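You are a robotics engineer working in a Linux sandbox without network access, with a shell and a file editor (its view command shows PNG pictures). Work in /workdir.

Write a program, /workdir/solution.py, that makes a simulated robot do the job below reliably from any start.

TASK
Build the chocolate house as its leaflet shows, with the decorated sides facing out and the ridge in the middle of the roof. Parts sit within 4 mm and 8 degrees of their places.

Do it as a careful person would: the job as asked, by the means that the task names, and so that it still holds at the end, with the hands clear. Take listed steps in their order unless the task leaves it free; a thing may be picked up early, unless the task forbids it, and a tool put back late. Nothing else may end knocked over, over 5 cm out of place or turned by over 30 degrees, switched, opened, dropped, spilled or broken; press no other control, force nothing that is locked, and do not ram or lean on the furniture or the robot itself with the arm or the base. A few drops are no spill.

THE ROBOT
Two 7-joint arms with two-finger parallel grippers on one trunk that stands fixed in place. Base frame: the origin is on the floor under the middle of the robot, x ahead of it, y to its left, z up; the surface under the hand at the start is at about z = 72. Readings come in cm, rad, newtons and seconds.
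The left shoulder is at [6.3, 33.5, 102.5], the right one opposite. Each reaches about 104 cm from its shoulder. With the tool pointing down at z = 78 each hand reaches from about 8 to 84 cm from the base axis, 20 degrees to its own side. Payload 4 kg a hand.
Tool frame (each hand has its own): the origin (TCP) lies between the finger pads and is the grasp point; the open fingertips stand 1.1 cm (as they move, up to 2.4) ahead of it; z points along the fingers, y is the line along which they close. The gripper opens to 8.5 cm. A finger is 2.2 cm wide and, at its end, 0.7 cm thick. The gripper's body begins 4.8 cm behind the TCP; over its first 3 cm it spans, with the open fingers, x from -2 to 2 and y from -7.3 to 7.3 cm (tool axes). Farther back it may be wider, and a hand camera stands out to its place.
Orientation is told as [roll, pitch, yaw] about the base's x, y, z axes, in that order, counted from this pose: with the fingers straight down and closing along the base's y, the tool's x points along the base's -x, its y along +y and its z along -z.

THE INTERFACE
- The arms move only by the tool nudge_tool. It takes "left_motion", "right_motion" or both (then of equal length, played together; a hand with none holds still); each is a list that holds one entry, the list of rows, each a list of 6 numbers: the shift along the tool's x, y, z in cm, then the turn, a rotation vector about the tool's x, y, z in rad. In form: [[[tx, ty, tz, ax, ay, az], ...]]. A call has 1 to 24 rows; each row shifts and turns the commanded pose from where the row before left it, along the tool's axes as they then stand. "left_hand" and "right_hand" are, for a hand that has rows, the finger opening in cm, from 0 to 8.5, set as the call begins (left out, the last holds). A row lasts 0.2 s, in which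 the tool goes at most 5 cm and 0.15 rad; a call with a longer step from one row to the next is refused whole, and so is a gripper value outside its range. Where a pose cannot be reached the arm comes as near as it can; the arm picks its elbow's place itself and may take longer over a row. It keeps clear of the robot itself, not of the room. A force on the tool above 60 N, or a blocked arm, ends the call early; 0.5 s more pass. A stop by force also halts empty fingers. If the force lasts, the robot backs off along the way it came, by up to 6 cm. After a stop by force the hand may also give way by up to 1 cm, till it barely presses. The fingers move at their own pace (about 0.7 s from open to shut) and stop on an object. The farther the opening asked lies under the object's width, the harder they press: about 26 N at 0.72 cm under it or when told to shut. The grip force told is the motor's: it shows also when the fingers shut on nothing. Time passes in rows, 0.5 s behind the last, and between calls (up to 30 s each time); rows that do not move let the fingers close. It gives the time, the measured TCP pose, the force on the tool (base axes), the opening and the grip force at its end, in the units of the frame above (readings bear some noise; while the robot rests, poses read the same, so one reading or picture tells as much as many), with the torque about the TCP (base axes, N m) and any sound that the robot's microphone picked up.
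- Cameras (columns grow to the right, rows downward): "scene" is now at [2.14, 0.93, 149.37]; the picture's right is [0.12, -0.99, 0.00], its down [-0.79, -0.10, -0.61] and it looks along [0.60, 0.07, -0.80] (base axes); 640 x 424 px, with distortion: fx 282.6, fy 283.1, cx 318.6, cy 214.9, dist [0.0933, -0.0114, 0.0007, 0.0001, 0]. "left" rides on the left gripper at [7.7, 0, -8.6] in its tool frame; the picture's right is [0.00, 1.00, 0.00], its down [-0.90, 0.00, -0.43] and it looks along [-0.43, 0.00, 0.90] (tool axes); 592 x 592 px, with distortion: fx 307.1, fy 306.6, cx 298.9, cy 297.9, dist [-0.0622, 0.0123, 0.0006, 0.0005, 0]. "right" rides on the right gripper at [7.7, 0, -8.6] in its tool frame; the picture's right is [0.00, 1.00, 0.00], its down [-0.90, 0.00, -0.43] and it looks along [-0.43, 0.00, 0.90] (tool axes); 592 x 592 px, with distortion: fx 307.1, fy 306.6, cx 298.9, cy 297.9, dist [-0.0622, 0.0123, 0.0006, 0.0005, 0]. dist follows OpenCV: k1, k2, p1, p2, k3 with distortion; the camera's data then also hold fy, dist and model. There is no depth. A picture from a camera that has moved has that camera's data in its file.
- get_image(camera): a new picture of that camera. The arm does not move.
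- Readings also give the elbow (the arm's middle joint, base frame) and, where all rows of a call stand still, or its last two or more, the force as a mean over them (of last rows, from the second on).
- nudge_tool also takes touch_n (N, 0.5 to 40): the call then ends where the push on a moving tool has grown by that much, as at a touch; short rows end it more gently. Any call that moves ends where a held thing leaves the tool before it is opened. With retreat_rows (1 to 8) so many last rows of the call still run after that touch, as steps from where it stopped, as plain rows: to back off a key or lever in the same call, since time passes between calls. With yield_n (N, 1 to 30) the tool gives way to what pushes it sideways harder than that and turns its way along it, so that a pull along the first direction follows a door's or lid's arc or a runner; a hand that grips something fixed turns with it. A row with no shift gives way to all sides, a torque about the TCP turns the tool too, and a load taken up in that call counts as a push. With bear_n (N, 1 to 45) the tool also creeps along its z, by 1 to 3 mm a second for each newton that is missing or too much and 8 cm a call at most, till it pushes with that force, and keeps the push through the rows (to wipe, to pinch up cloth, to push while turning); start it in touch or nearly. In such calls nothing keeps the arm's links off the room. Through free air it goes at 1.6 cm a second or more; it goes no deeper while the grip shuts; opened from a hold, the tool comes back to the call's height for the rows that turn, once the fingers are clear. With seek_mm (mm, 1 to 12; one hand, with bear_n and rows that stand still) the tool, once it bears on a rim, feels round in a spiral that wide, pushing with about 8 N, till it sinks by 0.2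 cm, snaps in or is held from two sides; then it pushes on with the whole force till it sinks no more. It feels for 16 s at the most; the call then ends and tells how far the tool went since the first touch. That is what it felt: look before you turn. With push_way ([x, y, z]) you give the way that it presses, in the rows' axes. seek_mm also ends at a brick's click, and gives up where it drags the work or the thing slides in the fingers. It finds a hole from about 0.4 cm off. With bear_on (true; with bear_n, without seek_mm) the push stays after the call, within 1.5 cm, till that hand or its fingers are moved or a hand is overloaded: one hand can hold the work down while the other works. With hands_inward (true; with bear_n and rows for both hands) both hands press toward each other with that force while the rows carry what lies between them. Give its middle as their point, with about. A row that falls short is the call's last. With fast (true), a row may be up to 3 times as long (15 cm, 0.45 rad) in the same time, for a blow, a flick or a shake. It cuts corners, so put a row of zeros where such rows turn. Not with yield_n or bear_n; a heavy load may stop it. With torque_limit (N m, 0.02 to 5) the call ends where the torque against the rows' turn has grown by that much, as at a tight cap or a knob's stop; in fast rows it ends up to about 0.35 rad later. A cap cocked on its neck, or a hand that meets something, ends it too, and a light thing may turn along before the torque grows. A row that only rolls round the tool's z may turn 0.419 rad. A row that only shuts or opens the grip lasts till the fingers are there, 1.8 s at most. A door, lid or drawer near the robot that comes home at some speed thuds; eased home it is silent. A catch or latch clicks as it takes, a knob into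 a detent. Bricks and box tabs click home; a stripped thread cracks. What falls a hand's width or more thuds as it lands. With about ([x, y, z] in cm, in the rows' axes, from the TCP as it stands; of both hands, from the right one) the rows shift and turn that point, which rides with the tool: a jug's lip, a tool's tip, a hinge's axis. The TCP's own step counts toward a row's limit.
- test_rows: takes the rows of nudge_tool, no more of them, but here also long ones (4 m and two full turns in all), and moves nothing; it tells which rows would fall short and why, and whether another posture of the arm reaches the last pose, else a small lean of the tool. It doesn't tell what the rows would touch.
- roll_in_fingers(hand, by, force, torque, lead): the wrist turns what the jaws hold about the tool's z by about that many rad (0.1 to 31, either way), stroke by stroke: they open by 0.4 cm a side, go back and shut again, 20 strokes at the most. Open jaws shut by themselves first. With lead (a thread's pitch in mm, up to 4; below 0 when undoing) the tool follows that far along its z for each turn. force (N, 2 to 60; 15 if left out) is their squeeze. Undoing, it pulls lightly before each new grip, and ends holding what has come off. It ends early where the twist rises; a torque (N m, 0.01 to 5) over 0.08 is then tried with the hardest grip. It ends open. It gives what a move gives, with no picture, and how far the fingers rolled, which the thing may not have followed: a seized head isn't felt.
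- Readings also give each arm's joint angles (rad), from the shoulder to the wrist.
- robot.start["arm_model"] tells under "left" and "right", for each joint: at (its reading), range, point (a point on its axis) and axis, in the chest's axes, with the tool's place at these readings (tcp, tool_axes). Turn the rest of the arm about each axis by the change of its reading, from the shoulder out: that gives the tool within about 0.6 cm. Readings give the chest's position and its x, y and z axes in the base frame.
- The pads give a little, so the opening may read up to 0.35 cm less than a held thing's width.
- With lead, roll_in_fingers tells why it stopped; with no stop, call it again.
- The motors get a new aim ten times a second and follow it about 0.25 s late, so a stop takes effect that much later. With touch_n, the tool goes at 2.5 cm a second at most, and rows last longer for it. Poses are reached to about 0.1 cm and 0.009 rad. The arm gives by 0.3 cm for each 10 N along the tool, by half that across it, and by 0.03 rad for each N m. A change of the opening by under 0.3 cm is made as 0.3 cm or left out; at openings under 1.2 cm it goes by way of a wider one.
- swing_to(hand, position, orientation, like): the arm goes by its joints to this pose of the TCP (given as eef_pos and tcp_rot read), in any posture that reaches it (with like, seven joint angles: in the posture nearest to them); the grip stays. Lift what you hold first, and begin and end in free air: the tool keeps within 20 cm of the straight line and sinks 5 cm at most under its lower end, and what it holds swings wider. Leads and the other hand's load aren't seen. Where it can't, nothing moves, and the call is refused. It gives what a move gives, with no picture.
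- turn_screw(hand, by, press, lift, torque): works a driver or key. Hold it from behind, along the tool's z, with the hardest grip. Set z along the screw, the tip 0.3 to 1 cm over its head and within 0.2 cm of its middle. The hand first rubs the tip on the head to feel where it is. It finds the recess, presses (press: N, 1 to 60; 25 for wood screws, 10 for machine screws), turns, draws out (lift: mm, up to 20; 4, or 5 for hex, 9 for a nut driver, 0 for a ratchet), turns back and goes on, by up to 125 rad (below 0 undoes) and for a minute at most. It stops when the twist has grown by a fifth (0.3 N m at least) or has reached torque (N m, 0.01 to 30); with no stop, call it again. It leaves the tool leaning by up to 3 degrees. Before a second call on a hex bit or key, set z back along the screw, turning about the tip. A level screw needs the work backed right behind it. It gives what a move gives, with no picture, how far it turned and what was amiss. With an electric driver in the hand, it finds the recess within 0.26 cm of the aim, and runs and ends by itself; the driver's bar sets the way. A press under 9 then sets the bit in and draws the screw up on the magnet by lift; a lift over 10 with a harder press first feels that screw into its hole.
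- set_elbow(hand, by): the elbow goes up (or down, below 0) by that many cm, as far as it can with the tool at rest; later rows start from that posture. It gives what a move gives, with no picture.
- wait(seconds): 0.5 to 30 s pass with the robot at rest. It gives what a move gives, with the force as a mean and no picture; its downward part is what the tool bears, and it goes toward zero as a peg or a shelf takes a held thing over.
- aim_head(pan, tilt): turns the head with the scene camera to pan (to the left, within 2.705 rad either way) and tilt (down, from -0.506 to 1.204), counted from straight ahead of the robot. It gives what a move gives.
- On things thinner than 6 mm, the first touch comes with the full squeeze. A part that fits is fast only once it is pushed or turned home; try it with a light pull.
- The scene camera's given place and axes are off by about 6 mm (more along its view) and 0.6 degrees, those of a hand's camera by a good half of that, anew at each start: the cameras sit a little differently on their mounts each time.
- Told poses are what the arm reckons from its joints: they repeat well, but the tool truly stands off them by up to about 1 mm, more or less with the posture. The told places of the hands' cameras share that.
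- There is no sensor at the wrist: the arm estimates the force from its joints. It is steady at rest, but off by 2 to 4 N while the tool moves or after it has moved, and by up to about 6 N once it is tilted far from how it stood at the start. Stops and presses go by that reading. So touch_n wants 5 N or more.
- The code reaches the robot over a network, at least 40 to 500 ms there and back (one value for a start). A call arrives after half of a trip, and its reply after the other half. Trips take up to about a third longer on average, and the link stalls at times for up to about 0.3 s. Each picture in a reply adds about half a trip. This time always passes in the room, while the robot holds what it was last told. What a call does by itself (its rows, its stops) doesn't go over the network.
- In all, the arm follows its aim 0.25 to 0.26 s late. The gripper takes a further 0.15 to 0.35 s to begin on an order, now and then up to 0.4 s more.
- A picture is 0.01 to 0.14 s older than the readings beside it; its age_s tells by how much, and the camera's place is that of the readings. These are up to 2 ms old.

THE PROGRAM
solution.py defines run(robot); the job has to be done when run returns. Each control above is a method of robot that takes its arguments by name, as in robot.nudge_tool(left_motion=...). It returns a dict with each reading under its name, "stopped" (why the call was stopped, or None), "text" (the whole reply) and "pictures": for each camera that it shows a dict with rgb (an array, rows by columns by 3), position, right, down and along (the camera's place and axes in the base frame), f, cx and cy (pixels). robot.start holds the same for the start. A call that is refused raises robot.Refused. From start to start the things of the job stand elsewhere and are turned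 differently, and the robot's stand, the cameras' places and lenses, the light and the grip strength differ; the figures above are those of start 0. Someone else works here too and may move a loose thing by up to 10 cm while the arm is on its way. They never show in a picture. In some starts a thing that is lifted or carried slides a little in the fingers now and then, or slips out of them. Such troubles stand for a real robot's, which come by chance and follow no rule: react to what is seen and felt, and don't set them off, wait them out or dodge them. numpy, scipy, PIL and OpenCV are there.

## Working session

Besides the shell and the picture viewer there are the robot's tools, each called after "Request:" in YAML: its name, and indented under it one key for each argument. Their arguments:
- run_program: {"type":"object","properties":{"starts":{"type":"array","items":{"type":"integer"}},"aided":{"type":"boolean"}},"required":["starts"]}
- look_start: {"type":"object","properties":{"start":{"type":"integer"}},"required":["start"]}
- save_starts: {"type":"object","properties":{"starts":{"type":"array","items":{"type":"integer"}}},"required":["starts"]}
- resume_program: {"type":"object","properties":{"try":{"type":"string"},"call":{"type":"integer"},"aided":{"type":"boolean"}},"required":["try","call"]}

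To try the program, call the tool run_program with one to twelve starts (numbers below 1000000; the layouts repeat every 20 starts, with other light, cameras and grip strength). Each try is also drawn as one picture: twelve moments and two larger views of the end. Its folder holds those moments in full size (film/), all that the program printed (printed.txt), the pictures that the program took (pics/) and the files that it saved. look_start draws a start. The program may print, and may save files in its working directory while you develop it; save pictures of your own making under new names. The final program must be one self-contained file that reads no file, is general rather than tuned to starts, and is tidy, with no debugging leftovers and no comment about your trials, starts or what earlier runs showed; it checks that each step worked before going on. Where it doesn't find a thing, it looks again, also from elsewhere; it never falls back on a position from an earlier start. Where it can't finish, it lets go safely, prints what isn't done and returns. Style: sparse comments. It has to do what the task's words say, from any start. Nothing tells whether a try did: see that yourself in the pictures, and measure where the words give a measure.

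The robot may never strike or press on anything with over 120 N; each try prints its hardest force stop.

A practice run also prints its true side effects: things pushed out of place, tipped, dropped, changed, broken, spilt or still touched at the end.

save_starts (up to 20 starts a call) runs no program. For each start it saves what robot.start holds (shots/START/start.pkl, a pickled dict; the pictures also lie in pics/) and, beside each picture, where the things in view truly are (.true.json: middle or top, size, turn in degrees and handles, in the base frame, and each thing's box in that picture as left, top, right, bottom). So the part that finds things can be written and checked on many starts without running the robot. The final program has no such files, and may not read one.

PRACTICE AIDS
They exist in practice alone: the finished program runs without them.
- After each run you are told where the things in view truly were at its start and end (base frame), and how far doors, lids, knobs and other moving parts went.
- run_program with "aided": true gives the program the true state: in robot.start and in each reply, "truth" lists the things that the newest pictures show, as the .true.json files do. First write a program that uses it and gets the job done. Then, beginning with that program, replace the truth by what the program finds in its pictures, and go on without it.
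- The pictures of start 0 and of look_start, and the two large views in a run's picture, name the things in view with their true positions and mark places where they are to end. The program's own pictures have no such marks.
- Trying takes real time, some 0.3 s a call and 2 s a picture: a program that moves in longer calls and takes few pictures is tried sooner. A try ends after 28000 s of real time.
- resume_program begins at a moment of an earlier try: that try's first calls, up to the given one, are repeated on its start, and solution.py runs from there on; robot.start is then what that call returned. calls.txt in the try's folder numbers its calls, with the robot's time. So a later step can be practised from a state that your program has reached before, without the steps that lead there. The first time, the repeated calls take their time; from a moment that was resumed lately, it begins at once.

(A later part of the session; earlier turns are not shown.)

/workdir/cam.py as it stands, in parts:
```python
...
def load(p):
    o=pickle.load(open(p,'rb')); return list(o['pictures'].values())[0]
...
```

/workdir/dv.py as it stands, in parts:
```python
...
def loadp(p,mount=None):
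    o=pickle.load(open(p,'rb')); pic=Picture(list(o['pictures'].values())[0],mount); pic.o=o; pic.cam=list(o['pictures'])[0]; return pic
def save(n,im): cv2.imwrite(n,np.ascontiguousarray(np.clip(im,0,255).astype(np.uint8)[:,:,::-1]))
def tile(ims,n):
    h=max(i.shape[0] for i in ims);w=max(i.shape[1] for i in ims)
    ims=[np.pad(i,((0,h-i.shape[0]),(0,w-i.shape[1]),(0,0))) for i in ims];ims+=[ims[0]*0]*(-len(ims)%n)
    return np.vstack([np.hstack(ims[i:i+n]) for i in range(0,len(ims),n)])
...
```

View /workdir/start0/pics/000_scene.png

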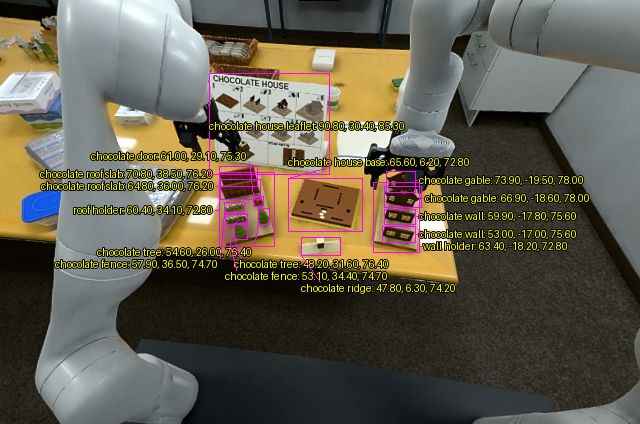

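```bash
cd /workdir && ls v runs/004_start1 runs/004_start1/* | head -120; cat solution.py | sed -n 55,120p; python3 -c "
import pickle
s=pickle.load(open('shots/0/start.pkl','rb'))
for k,v in s.items():
    if k=='pictures':
        for c,p in v.items(): print(c,{a:(b if a!='rgb' else b.shape) for a,b in p.items()})
    else: print(k,v)
"; cat shots/0/pics/000_scene.true.json | head -c 3000
```

```text
runs/004_start1/calls.txt
runs/004_start1/door_face.pkl
runs/004_start1/door_far.pkl
runs/004_start1/door_open.pkl
runs/004_start1/door_own.pkl
runs/004_start1/door_pose.pkl
runs/004_start1/door_side.pkl
runs/004_start1/fence_face.pkl
runs/004_start1/fence_far.pkl
runs/004_start1/fence_open.pkl
runs/004_start1/fence_own.pkl
runs/004_start1/fence_pose.pkl
runs/004_start1/fence_side.pkl
runs/004_start1/film.png
runs/004_start1/gable_face.pkl
runs/004_start1/gable_far.pkl
runs/004_start1/gable_open.pkl
runs/004_start1/gable_own.pkl
runs/004_start1/gable_pose.pkl
runs/004_start1/gable_side.pkl
runs/004_start1/printed.txt
runs/004_start1/slab_face.pkl
runs/004_start1/slab_far.pkl
runs/004_start1/slab_open.pkl
runs/004_start1/slab_own.pkl
runs/004_start1/slab_pose.pkl
runs/004_start1/slab_side.pkl
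runs/004_start1/solution.py
runs/004_start1/tree_face.pkl
runs/004_start1/tree_far.pkl
runs/004_start1/tree_open.pkl
runs/004_start1/tree_own.pkl
runs/004_start1/tree_pose.pkl
runs/004_start1/tree_side.pkl
runs/004_start1/wall_face.pkl
runs/004_start1/wall_far.pkl
runs/004_start1/wall_open.pkl
runs/004_start1/wall_own.pkl
runs/004_start1/wall_pose.pkl
runs/004_start1/wall_side.pkl

runs/004_start1:
calls.txt
door_face.pkl
door_far.pkl
door_open.pkl
door_own.pkl
door_pose.pkl
door_side.pkl
fence_face.pkl
fence_far.pkl
fence_open.pkl
fence_own.pkl
fence_pose.pkl
fence_side.pkl
film
film.png
gable_face.pkl
gable_far.pkl
gable_open.pkl
gable_own.pkl
gable_pose.pkl
gable_side.pkl
pics
printed.txt
slab_face.pkl
slab_far.pkl
slab_open.pkl
slab_own.pkl
slab_pose.pkl
slab_side.pkl
solution.py
tree_face.pkl
tree_far.pkl
tree_open.pkl
tree_own.pkl
tree_pose.pkl
tree_side.pkl
wall_face.pkl
wall_far.pkl
wall_open.pkl
wall_own.pkl
wall_pose.pkl
wall_side.pkl

runs/004_start1/film:
00_0s.png
01_21s.png
02_42s.png
03_60s.png
04_80s.png
05_100s.png
06_113s.png
07_146s.png
08_181s.png
09_221s.png
10_263s.png
11_311s.png

runs/004_start1/pics:
000_left.json
000_left.png
000_right.json
000_right.png
000_scene.json
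000_scene.png
008_right.json
008_right.png
015_right.json
015_right.png
016_left.json
016_left.png
019_left.json
019_left.png
023_left.json
023_left.png
040_right.json
040_right.png
047_right.json
047_right.png
            o=s.r.nudge_tool(**a,**kw)
        s.upd(o);s.rep('line',T);return o
    def grip(s,w):
        o=s.r.nudge_tool(**{s.h+'_motion':[[[0]*6]*4],s.h+'_hand':w});T=s.T;s.upd(o);s.rep('grip',T)
    def snap(s,n):
        o=dict(s.r.get_image(camera=s.h));o['state']={k:v for k,v in s.o.items() if k!='pictures'};pickle.dump(o,open(n+'.pkl','wb'));return o
def up(T,h): return pose((0,0,h))@T
def viewpose(tgt,d,R): return pose(np.array(tgt)-R@(np.array([7.7,0,-8.6])+d*np.array([-0.15,0,0.99])),R)
def run(robot):
    L=Arm(robot,'left');R=Arm(robot,'right')
    tr=robot.start['truth']
    def thing(n,k=0):
        t=sorted([t for t in tr if t['name']=='chocolate '+n],key=lambda t:t['centre'][0])[k];return flat(*t['centre'][:2],73.6,t['yaw'])
    def show(A,B,T,G,opn,name,mid):
        P=T@G
        A.swing(up(P,18));A.line(up(P,5),grip=opn);A.line(P,step=1);A.line(P);A.snap(name+'_open');A.grip(0);A.line(up(P,1.5),step=.5);A.line(up(P,20))
        side=1 if A is R else -1
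        Q=flat(45,-side*8,96,180 if A is R else 0)
        A.swing(Q@G);A.snap(name+'_own')
        B.snap(name+'_far')
        V=viewpose(Q[:3,3]+[0,0,mid],15,ori(-90*side,-62))
        B.swing(up(pose((0,side*10,0))@V,0));B.line(V);B.snap(name+'_face')
        for a in (45,45):
            Q=Q@flat(0,0,0,a*(1 if name in('wall','gable') else 1));
        A.swing(Q@G);B.snap(name+'_side')
        pickle.dump((A.T,G),open(name+'_pose.pkl','wb'))
        B.line(pose((0,side*12,0))@V)
        A.swing(up(P,20));A.line(up(P,1.5));A.line(up(P,1.0));A.line(up(P,1.0));o=A.line(P,step=.25,touch_n=6);print(o['text'][:300] if o['stopped'] else '');A.grip(opn);A.line(up(P,18))
    L.swing(pose((40,40,100),ori(-90,-62)))
    show(R,L,thing('wall'),pose((0,0,4.0),ori(0)),2.5,'wall',1)
    show(R,L,thing('gable'),pose((0,0,8.0),ori(0)),2.5,'gable',3)
    R.swing(pose((40,-40,100),ori(90,-62)))
    show(L,R,thing('roof slab'),pose((0,0,5.3),ori(0)),2.5,'slab',2)
    show(L,R,thing('door'),pose((0,0,3.3),ori(0)),2.5,'door',1)
    show(L,R,thing('fence',1),pose((0,0,2.3),ori(0)),2.5,'fence',1)
    show(L,R,thing('tree',1),pose((0,0,3.6),ori(0)),5,'tree',1)
stopped None
text time: 0.0
left_eef_pos: [56.72, 34.86, 99.72]
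left_tcp_rot: [0.0, 0.0, -0.002]
left_ft_force: [0.0, 0.0, 0.0]
left_ft_torque: [0.0, 0.0, 0.0]
left_width: 8.52
left_grip_force: 0.1
left_joint angles: [0.508, 0.646, 1.0, 1.361, -0.538, 1.417, -2.665]
left_elbow: [28.88, 21.21, 135.8]
right_eef_pos: [44.76, -10.16, 105.68]
right_tcp_rot: [0.0, 0.0, 0.002]
right_ft_force: [0.0, 0.0, 0.0]
right_ft_torque: [0.0, 0.0, 0.0]
right_width: 8.52
right_grip_force: 0.0
right_joint angles: [0.284, 0.367, -0.361, 1.396, 0.127, 1.401, 2.498]
right_elbow: [20.4, -29.39, 141.8]
chest position: [0.01, 0.0, 102.48]
chest axes: [[1.0, 0.0, 0.0], [0.0, 1.0, 0.0], [0.0, 0.0, 1.0]]
head pan, tilt: [0.12, 0.92]
time 0.0
left_eef_pos [56.72, 34.86, 99.72]
left_tcp_rot [0.0, 0.0, -0.002]
left_ft_force [0.0, 0.0, 0.0]
left_ft_torque [0.0, 0.0, 0.0]
left_width 8.52
left_grip_force 0.1
left_joint angles [0.508, 0.646, 1.0, 1.361, -0.538, 1.417, -2.665]
left_elbow [28.88, 21.21, 135.8]
right_eef_pos [44.76, -10.16, 105.68]
right_tcp_rot [0.0, 0.0, 0.002]
right_ft_force [0.0, 0.0, 0.0]
right_ft_torque [0.0, 0.0, 0.0]
right_width 8.52
right_grip_force 0.0
right_joint angles [0.284, 0.367, -0.361, 1.396, 0.127, 1.401, 2.498]
right_elbow [20.4, -29.39, 141.8]
chest position [0.01, 0.0, 102.48]
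chest axes [[1.0, 0.0, 0.0], [0.0, 1.0, 0.0], [0.0, 0.0, 1.0]]
head pan, tilt [0.12, 0.92]
scene {'position': array([  2.14,   0.93, 149.37]), 'right': array([ 0.1198, -0.9928,  0.    ]), 'down': array([-0.79  , -0.0953, -0.6057]), 'along': array([ 0.6013,  0.0726, -0.7957]), 'f': 282.6, 'cx': 318.6, 'cy': 214.9, 'fy': 283.1, 'dist': array([ 0.0933, -0.0114,  0.0007,  0.0001,  0.    ]), 'model': 'radial', 'age_s': 0.026, 'rgb': (424, 640, 3)}
right {'position': array([ 37.15, -10.26, 114.36]), 'right': array([-1.4e-03,  1.0e+00, -3.0e-04]), 'down': array([0.9035, 0.0015, 0.4286]), 'along': array([ 4.286e-01,  4.000e-04, -9.035e-01]), 'f': 307.1, 'cx': 298.9, 'cy': 297.9, 'fy': 306.6, 'dist': array([-0.0622,  0.0123,  0.0006,  0.0005,  0.    ]), 'model': 'radial', 'age_s': 0.03, 'rgb': (592, 592, 3)}
left {'position': array([ 49.01,  34.82, 108.29]), 'right': array([ 0.0019,  1.    , -0.0012]), 'down': array([ 0.9033, -0.0011,  0.4291]), 'along': array([ 0.4291, -0.0019, -0.9033]), 'f': 307.1, 'cx': 298.9, 'cy': 297.9, 'fy': 306.6, 'dist': array([-0.0622,  0.0123,  0.0006,  0.0005,  0.    ]), 'model': 'radial', 'age_s': 0.029, 'rgb': (592, 592, 3)}
arm_model {'left': {'at': [0.50807, 0.64525, 0.9992, 1.36223, -0.53774, 1.41791, -2.66442], 'range': [[-3.05433, 3.05433], [-2.19911, 2.19911], [-3.05433, 3.05433], [0.03491, 2.53073], [-3.05433, 3.05433], [-2.04204, 2.04204], [-3.05433, 3.05433]], 'point': [[6.0, 33.0, -12.84], [6.26, 33.47, 0.0], [17.62, 27.87, 16.81], [28.88, 21.21, 33.3], [47.4, 30.13, 29.79], [56.72, 34.91, 28.17], [56.72, 34.88, 11.43]], 'axis': [[0.0, 0.0, -1.0], [0.4865, 0.8737, 0.0], [0.5254, -0.2926, 0.799], [-0.3239, 0.7996, 0.5058], [0.8786, 0.4525, -0.1527], [-0.458, 0.889, -0.0005], [-0.0002, -0.0007, -1.0]], 'slides': [False, False, False, False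, False, False, False], 'tcp': [56.72, 34.87, -2.78], 'tool_axes': [[-1.0, 0.0014, 0.0002], [0.0014, 1.0, -0.0007], [-0.0002, -0.0007, -1.0]]}, 'right': {'at': [0.28536, 0.36687, -0.36076, 1.39644, 0.12793, 1.40202, 2.49809], 'range': [[-3.05433, 3.05433], [-2.19911, 2.19911], [-3.05433, 3.05433], [0.03491, 2.53073], [-3.05433, 3.05433], [-2.04204, 2.04204], [-3.05433, 3.05433]], 'point': [[6.0, -33.0, -12.84], [6.15, -33.52, 0.0], [13.57, -32.0, 19.64], [20.44, -29.37, 39.36], [36.48, -16.49, 35.93], [44.81, -10.19, 34.14], [44.79, -10.17, 17.39]], 'axis': [[0.0, 0.0, 1.0], [-0.2814, 0.9596, 0.0], [-0.3442, -0.1009, -0.9335], [-0.5795, 0.8051, 0.1266], [-0.7872, -0.5932, 0.1685], [-0.6017, 0.7987, 0.0008], [0.0009, -0.0003, 1.0]], 'slides': [False, False, False, False, False, False, False], 'tcp': [44.77, -10.17, 3.19], 'tool_axes': [[-1.0, -0.002, 0.0009], [-0.002, 1.0, 0.0003], [-0.0009, 0.0003, -1.0]]}}
{"time_s": 0.0, "things": [{"name": "chocolate house base", "centre": [65.6, 6.2, 72.8], "size": [22.6, 18.6, 1.7], "yaw": -98.0, "tilt": 0, "foot_top_z": [72.0, 73.7], "box": [288, 178, 362, 231]}, {"name": "chocolate gable", "centre": [73.9, -19.5, 78.0], "size": [11.8, 0.6, 10.4], "yaw": -97.0, "tilt": 0, "foot_top_z": [72.8, 83.2], "box": [386, 171, 415, 192]}, {"name": "chocolate gable", "centre": [66.9, -18.6, 78.0], "size": [11.8, 0.6, 10.4], "yaw": -97.0, "tilt": 0, "foot_top_z": [72.8, 83.2], "box": [384, 186, 421, 207]}, {"name": "chocolate wall", "centre": [59.9, -17.8, 75.6], "size": [8.6, 0.6, 5.7], "yaw": -97.0, "tilt": 0, "foot_top_z": [72.8, 78.5], "box": [384, 209, 415, 224]}, {"name": "chocolate wall", "centre": [53.0, -17.0, 75.6], "size": [8.6, 0.6, 5.7], "yaw": -97.0, "tilt": 0, "foot_top_z": [72.8, 78.5], "box": [382, 226, 415, 242]}, {"name": "chocolate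 door", "centre": [61.0, 29.1, 75.3], "size": [2.8, 0.6, 5.1], "yaw": -67.0, "tilt": 0, "foot_top_z": [72.8, 77.9], "box": [253, 196, 263, 206]}, {"name": "chocolate tree", "centre": [54.6, 26.0, 76.4], "size": [3.6, 3.6, 7.3], "yaw": -67.0, "tilt": 0, "foot_top_z": [72.8, 80.1], "box": [258, 208, 269, 224]}, {"name": "chocolate tree", "centre": [48.2, 31.6, 76.4], "size": [3.6, 3.6, 7.3], "yaw": -67.0, "tilt": 0, "foot_top_z": [72.8, 80.1], "box": [234, 223, 247, 239]}, {"name": "chocolate fence", "centre": [57.9, 36.5, 74.7], "size": [6.2, 0.6, 3.8], "yaw": -67.0, "tilt": 0, "foot_top_z": [72.8, 76.6], "box": [224, 202, 244, 213]}, {"name": "chocolate fence", "centre": [53.1, 34.4, 74.7], "size": [6.2, 0.6, 3.8], "yaw": -67.0, "tilt": 0, "foot_top_z": [72.8, 76.6], "box": [225, 214, 247, 224]}, {"name": "chocolate roof slab", "centre": [70.8, 38.5, 76.2], "size": [12.0, 1.1, 6.9], "yaw": -67.0, "tilt": 0, "foot_top_z": [72.8, 79.7], "box": [219, 166, 257, 186]}, {"name": "chocolate roof slab", "centre": [64.8, 36.0, 76.2], "size": [12.0, 1.1, 6.9], "yaw": -67.0, "tilt": 0, "foot_top_z": [72.8, 79.7], "box": [220, 179, 260, 199]}, {"name": "chocolate ridge", "centre": [47.8, 6.3, 74.2], "size": [3.9, 12.0, 4.4], "yaw": 14.0, "tilt": 0, "foot_top_z": [72.0, 76.4], "box": [301, 237, 340, 255]}, {"name": "roof holder", "centre": [60.4, 34.1, 72.8], "size": [15.0, 28.0, 1.6], "yaw": -67.0, "tilt": 0, "foot_top_z": [72.0, 73.6], "box": [219, 172, 274, 246]}, {"name": "wall holder", "centre": [63.4, -18.2, 72.8], "size": [13.0, 26.0, 1.6], "yaw": -97.0, "tilt": 0, "foot_top_z": [72.0, 73.6], "box": [373, 182, 419, 252]}, {"name": "chocolate house leaflet", "centre": [90.8, 30.4, 85.3], "size": [42.0, 19.3, 26.5], "yaw": -93.0, "tilt": 0, "foot_top_z": [72.0, 98.5], "box": [209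, 73, 329, 174]}]}
```

```bash
cd /workdir && ls -la v | head -60; ls runs/002_start0 runs/003_start0; cat runs/004_start1/calls.txt | head -30; cat runs/004_start1/printed.txt | head -60
```

```text
total 11940
drwxr-xr-x 2 agent agent    4096 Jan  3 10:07 .
drwxr-xr-x 8 agent agent    4096 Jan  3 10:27 ..
-rw-r--r-- 1 agent agent 4073072 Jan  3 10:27 a.png
-rw-r--r-- 1 agent agent 4096154 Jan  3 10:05 scenes0.png
-rw-r--r-- 1 agent agent 4039079 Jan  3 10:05 scenes1.png
runs/002_start0:
base0.pkl
calls.txt
film
film.png
leaf0.pkl
leaf1.pkl
leaf2.pkl
leaf3.pkl
leaf4.pkl
pics
printed.txt
rh0.pkl
rh1.pkl
ridge0.pkl
solution.py
wh0.pkl
wh1.pkl

runs/003_start0:
b0.pkl
b1.pkl
b2.pkl
b3.pkl
b4.pkl
b5.pkl
calls.txt
film
film.png
pics
printed.txt
r0.pkl
r1.pkl
s0.pkl
s1.pkl
s2.pkl
s3.pkl
s4.pkl
solution.py
w0.pkl
w1.pkl
w2.pkl
1 9.6 s swing_to
2 14.2 s swing_to
3 16.0 s nudge_tool
4 17.9 s nudge_tool
5 18.9 s nudge_tool
6 19.1 s get_image
7 21.2 s nudge_tool
8 22.6 s nudge_tool
9 24.9 s nudge_tool
10 30.8 s swing_to
11 30.9 s get_image
12 31.1 s get_image
13 34.0 s swing_to
14 35.7 s nudge_tool
15 35.8 s get_image
16 39.5 s nudge_tool
17 39.7 s get_image
18 41.6 s nudge_tool
19 43.5 s swing_to
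20 45.8 s nudge_tool
21 46.8 s nudge_tool
22 47.9 s nudge_tool
23 49.7 s nudge_tool
24 51.5 s nudge_tool
25 53.6 s nudge_tool
26 55.7 s swing_to
27 57.6 s nudge_tool
28 59.6 s nudge_tool
29 60.7 s nudge_tool
30 60.8 s get_image
ik [-0.83  0.65 -0.06  1.68 -0.66  1.69 -0.57] 0.34
swing l 9.6 [ 40.  40. 100.] err [-0.02  0.    0.  ] [ 0.06 -0.11 -0.1 ] None [-0.82  0.65 -0.04  1.68 -0.66  1.7  -0.56] w 8.51 0.0 [1.4, 0.8, -3.7]
ik [ 0.32  0.2  -0.07  1.94  0.02  0.99  1.17] 0.5
swing r 14.2 [ 38.3 -20.1  95.6] err [ 0.03  0.01 -0.03] [-0.11  0.   -0.18] None [ 0.3   0.21 -0.09  1.94  0.03  0.99  1.16] w 8.51 0.1 [1.7, 0.3, -2.4]
line r 16.0 [ 38.3 -20.1  82.6] err [-0.06  0.03 -0.02] [-0.11 -0.23  0.28] None [ 0.32  0.45 -0.09  2.14  0.08  0.55  1.12] w 2.56 0.0 [0.7, -0.1, -0.9]
line r 17.9 [ 38.3 -20.1  77.6] err [-0.04 -0.01  0.05] [ 0.11  0.11 -0.18] None [ 0.32  0.58 -0.07  2.18  0.09  0.39  1.1 ] w 2.56 0.0 [0.8, -1.1, -0.6]
line r 18.9 [ 38.3 -20.1  77.6] err [0.05 0.01 0.03] [ 0.11  0.11 -0.18] None [ 0.32  0.58 -0.07  2.17  0.09  0.39  1.1 ] w 2.56 0.1 [0.9, -1.0, -0.7]
grip r 21.2 [ 38.35 -20.09  77.63] err [0.   0.   0.01] [ 0.06 -0.    0.  ] None [ 0.32  0.58 -0.07  2.18  0.09  0.39  1.1 ] w 0.59 31.4 [1.0, -1.1, -0.7]
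line r 22.6 [ 38.3 -20.1  79.1] err [-0.01  0.02 -0.06] [0.17 0.06 0.39] None [ 0.31  0.55 -0.08  2.17  0.09  0.43  1.11] w 0.59 31.1 [0.5, -1.2, -1.7]
line r 24.9 [ 38.3 -20.1  97.6] err [-0.06  0.06  0.05] [-0.23 -0.17 -0.13] None [ 0.31  0.18 -0.09  1.9   0.02  1.06  1.16] w 0.59 31.1 [-1.0, -0.7, -1.7]
ik [ 0.53  0.41 -0.06  1.49  0.02  1.24 -0.59] 0.5
swing r 30.8 [ 45.  -8. 100.] err [ 0.01 -0.01  0.02] [ 0.11 -0.   -0.09] None [ 0.54  0.41 -0.04  1.5   0.02  1.24 -0.58] w 0.59 31.2 [-1.9, -0.5, -0.4]
ik [-0.04  0.41 -0.08  1.94 -1.2   1.2  -0.88] 0.49
swing l 34.0 [ 45.     4.96 104.75] err [-0.02  0.02 -0.01] [ 0.01 -0.   -0.01] None [-0.05  0.41 -0.08  1.94 -1.2   1.2  -0.88] w 8.51 0.0 [1.2, 1.0, -2.6]
line l 35.7 [ 45.    -5.04 104.75] err [ 0.02 -0.05  0.08] [-0.11 -0.05  0.03] None [ 0.14  0.44 -0.17  1.89 -1.32  0.99 -0.96] w 8.51 0.0 [1.6, 1.0, -4.0]
ik [ 0.51  0.41 -0.08  1.49  0.04  1.24  0.97] 0.5
refused it found no way there; nothing moved
line r 39.5 [ 45.  -8. 100.] err [ 1.09 -0.25  0.44] [ 0.67  2.56 -4.18] None [ 0.29  0.47 -0.37  1.41  0.13  1.31  0.83] w 0.59 31.2 [20.0, 3.1, 5.9]
line l 41.6 [ 45.     6.96 104.75] err [ 0.04  0.07 -0.03] [-0.11 -0.    0.1 ] None [-0.09  0.41 -0.07  1.94 -1.17  1.24 -0.86] w 8.51 0.2 [3.2, 1.5, -4.3]
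ik [ 0.32  0.18 -0.07  1.9   0.01  1.06  1.18] 0.5
swing r 43.5 [ 38.3 -20.1  97.6] err [-0.01 -0.04 -0.01] [ 0.   -0.23  0.1 ] None [ 0.3   0.18 -0.09  1.91  0.02  1.06  1.18] w 0.59 31.5 [-0.7, -1.4, -0.5]
line r 45.8 [ 38.3 -20.1  79.1] err [-0.05  0.09  0.03] [-0.11 -0.    0.1 ] None [ 0.33  0.54 -0.07  2.17  0.09  0.43  1.1 ] w 0.59 31.5 [-0.2, 0.4, -0.3]
line r 46.8 [ 38.3 -20.1  78.6] err [-0.02 -0.03 -0.05] [-0.11 -0.    0.1 ] None [ 0.33  0.56 -0.07  2.17  0.09  0.42  1.1 ] w 0.59 31.4 [0.0, -0.1, 0.0]
line r 47.9 [ 38.3 -20.1  78.6] err [0.   0.   0.01] [ 0.17  0.11 -0.18] None [ 0.32  0.56 -0.07  2.17  0.09  0.42  1.1 ] w 0.59 31.0 [-0.7, 0.2, -0.3]
line r 49.7 [ 38.3 -20.1  77.6] err [0.04 0.04 0.03] [ 0.17  0.11 -0.3 ] None [ 0.32  0.58 -0.07  2.17  0.09  0.39  1.1 ] w 0.59 31.4 [-0.2, -0.2, -0.4]

grip r 51.5 [ 38.34 -20.06  77.63] err [0.01 0.   0.  ] [0. 0. 0.] None [ 0.32  0.58 -0.07  2.17  0.09  0.39  1.1 ] w 2.48 0.0 [-0.3, -0.3, -0.8]
line r 53.6 [ 38.3 -20.1  95.6] err [-0.06  0.    0.  ] [-0.29  0.06  0.27] None [ 0.3   0.21 -0.1   1.94  0.03  1.    1.17] w 2.48 0.1 [-0.3, -0.9, -2.6]
ik [ 0.23  0.45 -0.05  1.44  0.02  1.25  1.28] 0.5
swing r 55.7 [ 52.3 -20.2  99.6] err [ 0.    0.01 -0.03] [-0.29  0.17  0.22] None [ 0.22  0.45 -0.07  1.44  0.04  1.26  1.27] w 2.48 0.2 [-0.7, 0.0, -0.9]
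line r 57.6 [ 52.3 -20.2  86.6] err [0.01 0.08 0.02] [ 0.11 -0.   -0.13] None [ 0.22  0.6  -0.08  1.65  0.05  0.89  1.25] w 2.48 0.1 [-0.6, -0.6, -1.0]
line r 59.6 [ 52.3 -20.2  81.6] err [-0.01 -0.01 -0.01] [ 0.11 -0.   -0.13] None [ 0.23  0.68 -0.05  1.7   0.04  0.76  1.26] w 2.48 0.0 [-0.9, -0.5, 0.2]
line r 60.7 [ 52.3 -20.2  81.6] err [0.09 0.05 0.02] [ 0.11 -0.   -0.13] None [ 0.23  0.68 -0.05  1.7   0.04  0.76  1.26] w 2.48 0.1 [-1.4, -1.1, -0.7]
grip r 62.9 [ 52.39 -20.15  81.62] err [-0.01  0.   -0.01] [0. 0. 0.] None [ 0.23  0.68 -0.05  1.7   0.04  0.76  1.26] w 0.59 31.7 [-1.7, -1.1, -0.6]
line r 64.4 [ 52.3 -20.2  83.1] err [-0.04  0.02  0.01] [ 0.11 -0.   -0.13] None [ 0.23  0.65 -0.06  1.69  0.04  0.8   1.26] w 0.59 31.2 [-1.2, -1.9, -3.5]
line r 66.6 [ 52.3 -20.2 101.6] err [-0.05 -0.01  0.03] [-0.29 -0.29  0.39] None [ 0.21  0.43 -0.09  1.4   0.04  1.31  1.27] w 0.59 31.4 [0.7, -0.9, -1.9]
ik [ 0.53  0.38 -0.06  1.4   0.02  1.36 -0.59] 0.5
swing r 72.8 [ 45.  -8. 104.] err [0.01 0.02 0.  ] [-0.11 -0.11 -0.09] None [ 0.54  0.38 -0.05  1.4   0.02  1.36 -0.59] w 0.59 31.8 [1.5, 0.8, -2.1]
ik [-0.04  0.37 -0.07  1.91 -1.18  1.22 -0.94] 0.49
swing l 74.4 [ 45.     4.96 106.75] err [-0.03 -0.01  0.02] [ 0.01 -0.   -0.01] None [-0.05  0.37 -0.09  1.91 -1.18  1.22 -0.94] w 8.51 0.1 [2.1, 2.1, -3.5]
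line l 76.0 [ 45.    -5.04 106.75] err [ 0.03 -0.02 -0.05] [-0.11  0.   -0.01] None [ 0.14  0.41 -0.17  1.86 -1.29  1.01 -1.02] w 8.51 0.1 [0.4, 2.0, -2.8]
ik [ 0.51  0.38 -0.08  1.4   0.03  1.36  0.98] 0.5
refused it found no way there; nothing moved
line r 79.9 [ 45.  -8. 104.] err [ 0.75 -0.38 -0.04] [ 0.07  2.58 -3.22] None [ 0.31  0.45 -0.36  1.34  0.13  1.42  0.85] w 0.59 30.8 [15.5, 0.3, -1.5]
line l 81.9 [ 45.     6.96 106.75] err [-0.02  0.07  0.03] [-0.11 -0.    0.1 ] None [-0.09  0.37 -0.07  1.91 -1.15  1.26 -0.92] w 8.51 0.1 [2.9, 0.9, -3.7]
ik [ 0.23  0.44 -0.05  1.4   0.02  1.31  1.28] 0.5
swing r 84.0 [ 52.3 -20.2 101.6] err [-0.02 -0.04 -0.06] [-0.23 -0.11  0.1 ] None [ 0.23  0.43 -0.05  1.4   0.03  1.31  1.28] w 0.59 31.8 [-0.7, 1.8, -0.6]
line r 86.2 [ 52.3 -20.2  83.1] err [-0.03  0.1   0.05] [0.17 0.23 0.1 ] None [ 0.24  0.65 -0.04  1.69  0.03  0.81  1.28] w 0.59 31.7 [-1.2, -2.0, -1.1]
line r 87.3 [ 52.3 -20.2  82.6] err [0.04 0.04 0.03] [0.17 0.23 0.1 ] None [ 0.24  0.66 -0.04  1.69  0.03  0.79  1.28] w 0.59 31.7 [-0.5, -0.7, -0.2]
line r 88.3 [ 52.3 -20.2  82.6] err [-0.05  0.    0.04] [-0.12 -0.4  -0.41] None [ 0.25  0.65 -0.03  1.7   0.04  0.78  1.26] w 0.59 31.0 [-0.9, -1.0, -1.3]
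line r 90.2 [ 52.3 -20.2  81.6] err [ 0.01 -0.01  0.03] [-0.23 -0.    0.05] None [ 0.24  0.68 -0.04  1.7   0.04  0.76  1.27] w 0.59 31.4 [0.0, -1.5, 0.6]

grip r 92.0 [ 52.31 -20.21  81.63] err [-0.01  0.03 -0.1 ] [0. 0. 0.] None [ 0.24  0.68 -0.04  1.7   0.04  0.76  1.27] w 2.48 0.1 [-0.4, -1.3, -0.4]
line r 94.3 [ 52.3 -20.2  99.6] err [ 0.06 -0.11  0.09] [ 0.4  -0.11 -0.01] None [ 0.21  0.45 -0.07  1.44  0.03  1.25  1.28] w 2.48 0.0 [0.0, 0.7, -1.7]
ik [-0.83  0.65 -0.06  1.68 -0.66  1.69 -0.57] 0.34
swing r 100.5 [ 40. -40. 100.] err [-0.01  0.04  0.  ] [ 0.11 -0.11 -0.13] None [-0.82  0.65 -0.04  1.68 -0.67  1.7  -0.56] w 2.48 0.1 [-0.5, -3.7, -2.3]
ik [ 0.12  0.37  0.01  1.65 -0.    1.12 -1.44] 0.5
swing l 104.6 [49.3 27.9 96.9] err [-0.02  0.01  0.05] [-0.22 -0.18  0.18] None [ 0.14  0.37  0.04  1.66 -0.02  1.11 -1.42] w 8.51 0.1 [0.9, -1.5, -1.9]
line l 106.5 [49.3 27.9 83.9] err [-0.04  0.04 -0.04] [ 0.21  0.12 -0.22] None [ 0.13  0.56  0.02  1.84 -0.01  0.74 -1.43] w 2.52 0.1 [1.4, 0.8, 0.2]
line l 108.3 [49.3 27.9 78.9] err [-0.03 -0.01 -0.02] [ 0.19  0.07 -0.22] None [ 0.13  0.66  0.02  1.88 -0.02  0.6  -1.43] w 2.52 0.1 [1.4, -1.0, 0.6]
```

```bash
cd /workdir && python3 -c "
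from dv import *
ims=[]
for n in 'leaf0 leaf1 leaf2 leaf3'.split():
    p=loadp(f'runs/002_start0/{n}.pkl'); ims.append(cv2.resize(p.rgb,None,fx=1.3,fy=1.3))
save('v/a.png',tile(ims,2))
"
```

```text
(no output)
```

View /workdir/v/a.png

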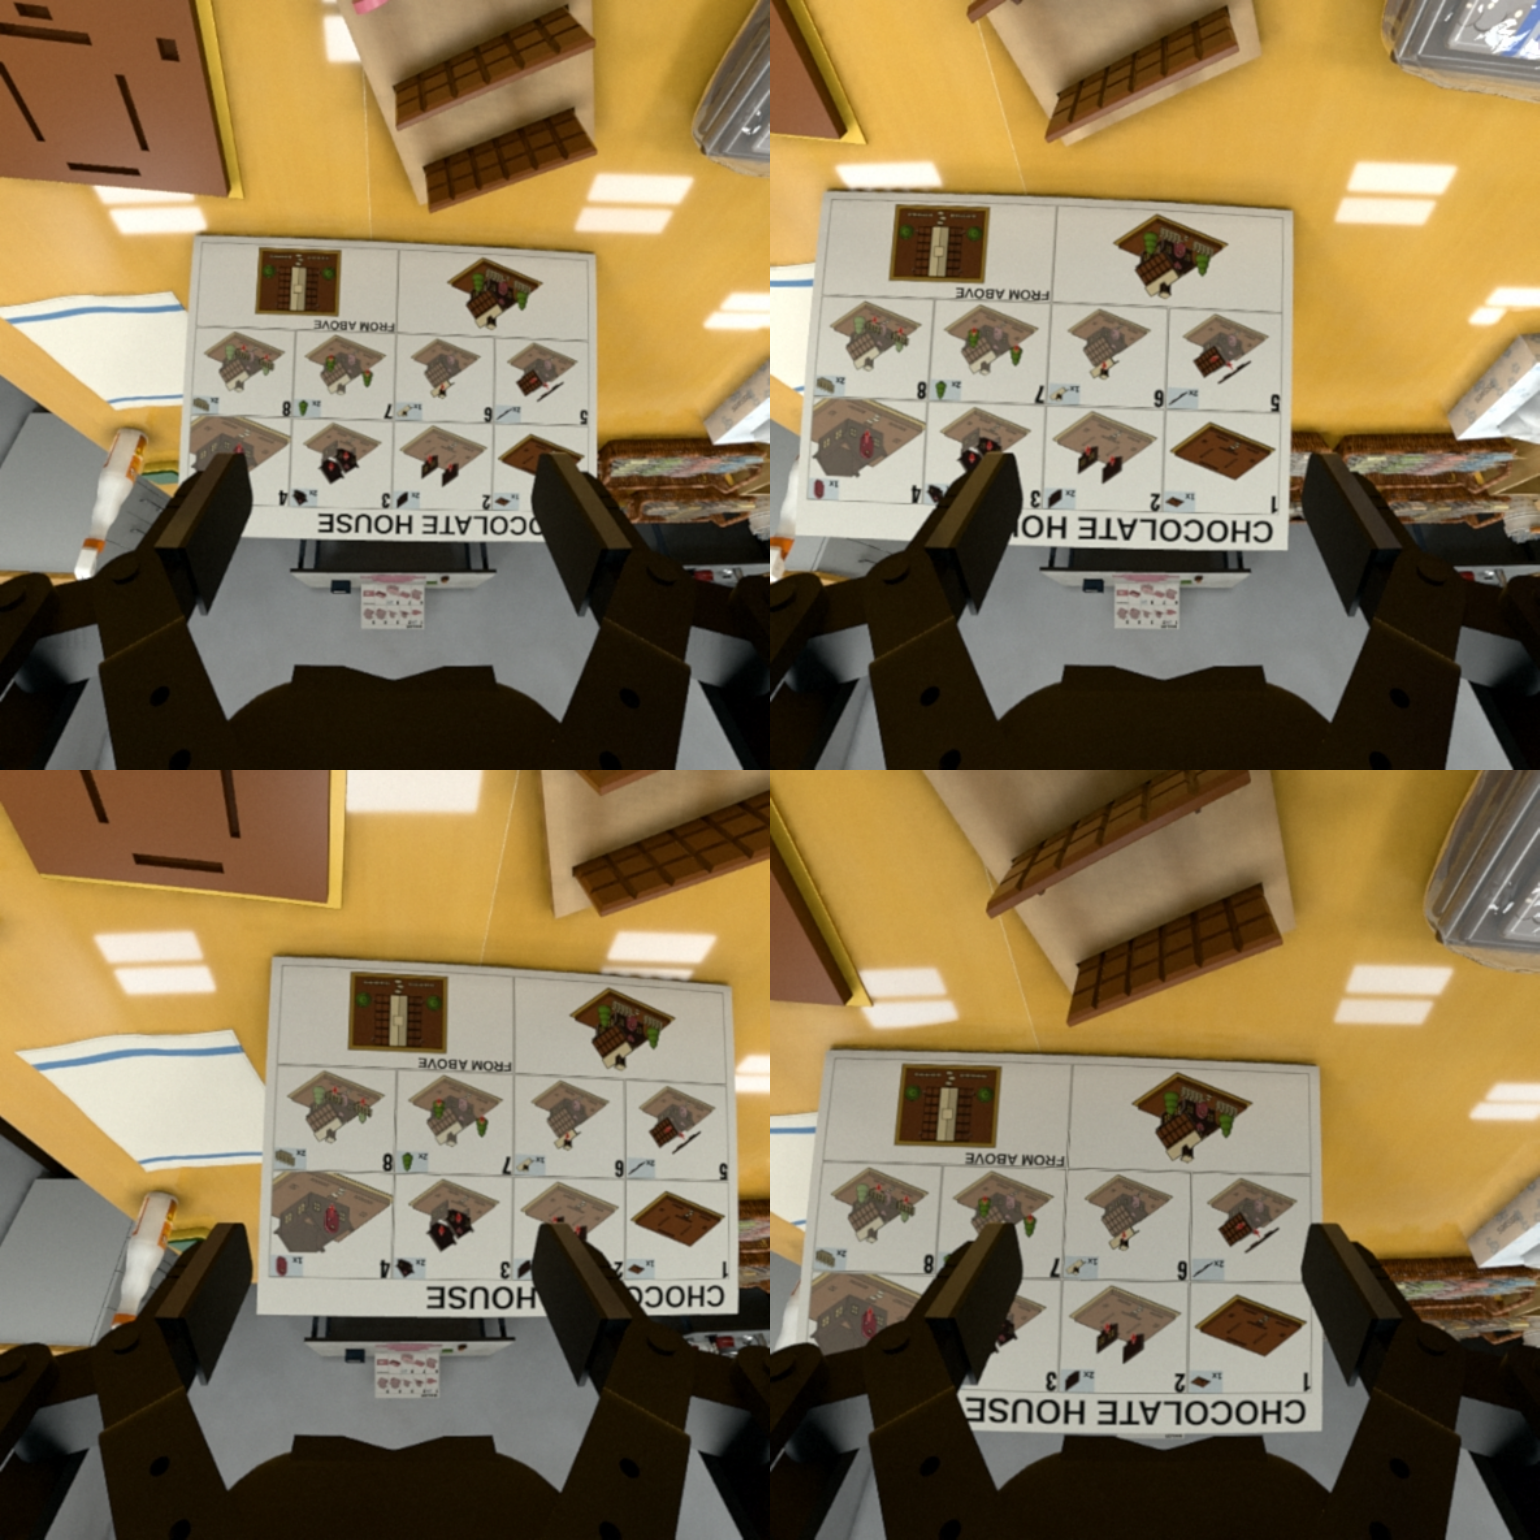

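```bash
cd /workdir && python3 -c "
from dv import *
p=loadp('runs/002_start0/leaf2.pkl'); a=p.rgb[140:430,190:580][::-1,::-1]
p=loadp('runs/002_start0/leaf4.pkl'); 
save('v/a.png',tile([cv2.resize((a/255)**.7*255,None,fx=3.6,fy=3.6,interpolation=cv2.INTER_CUBIC)],1))
"
```

```text
(no output)
```

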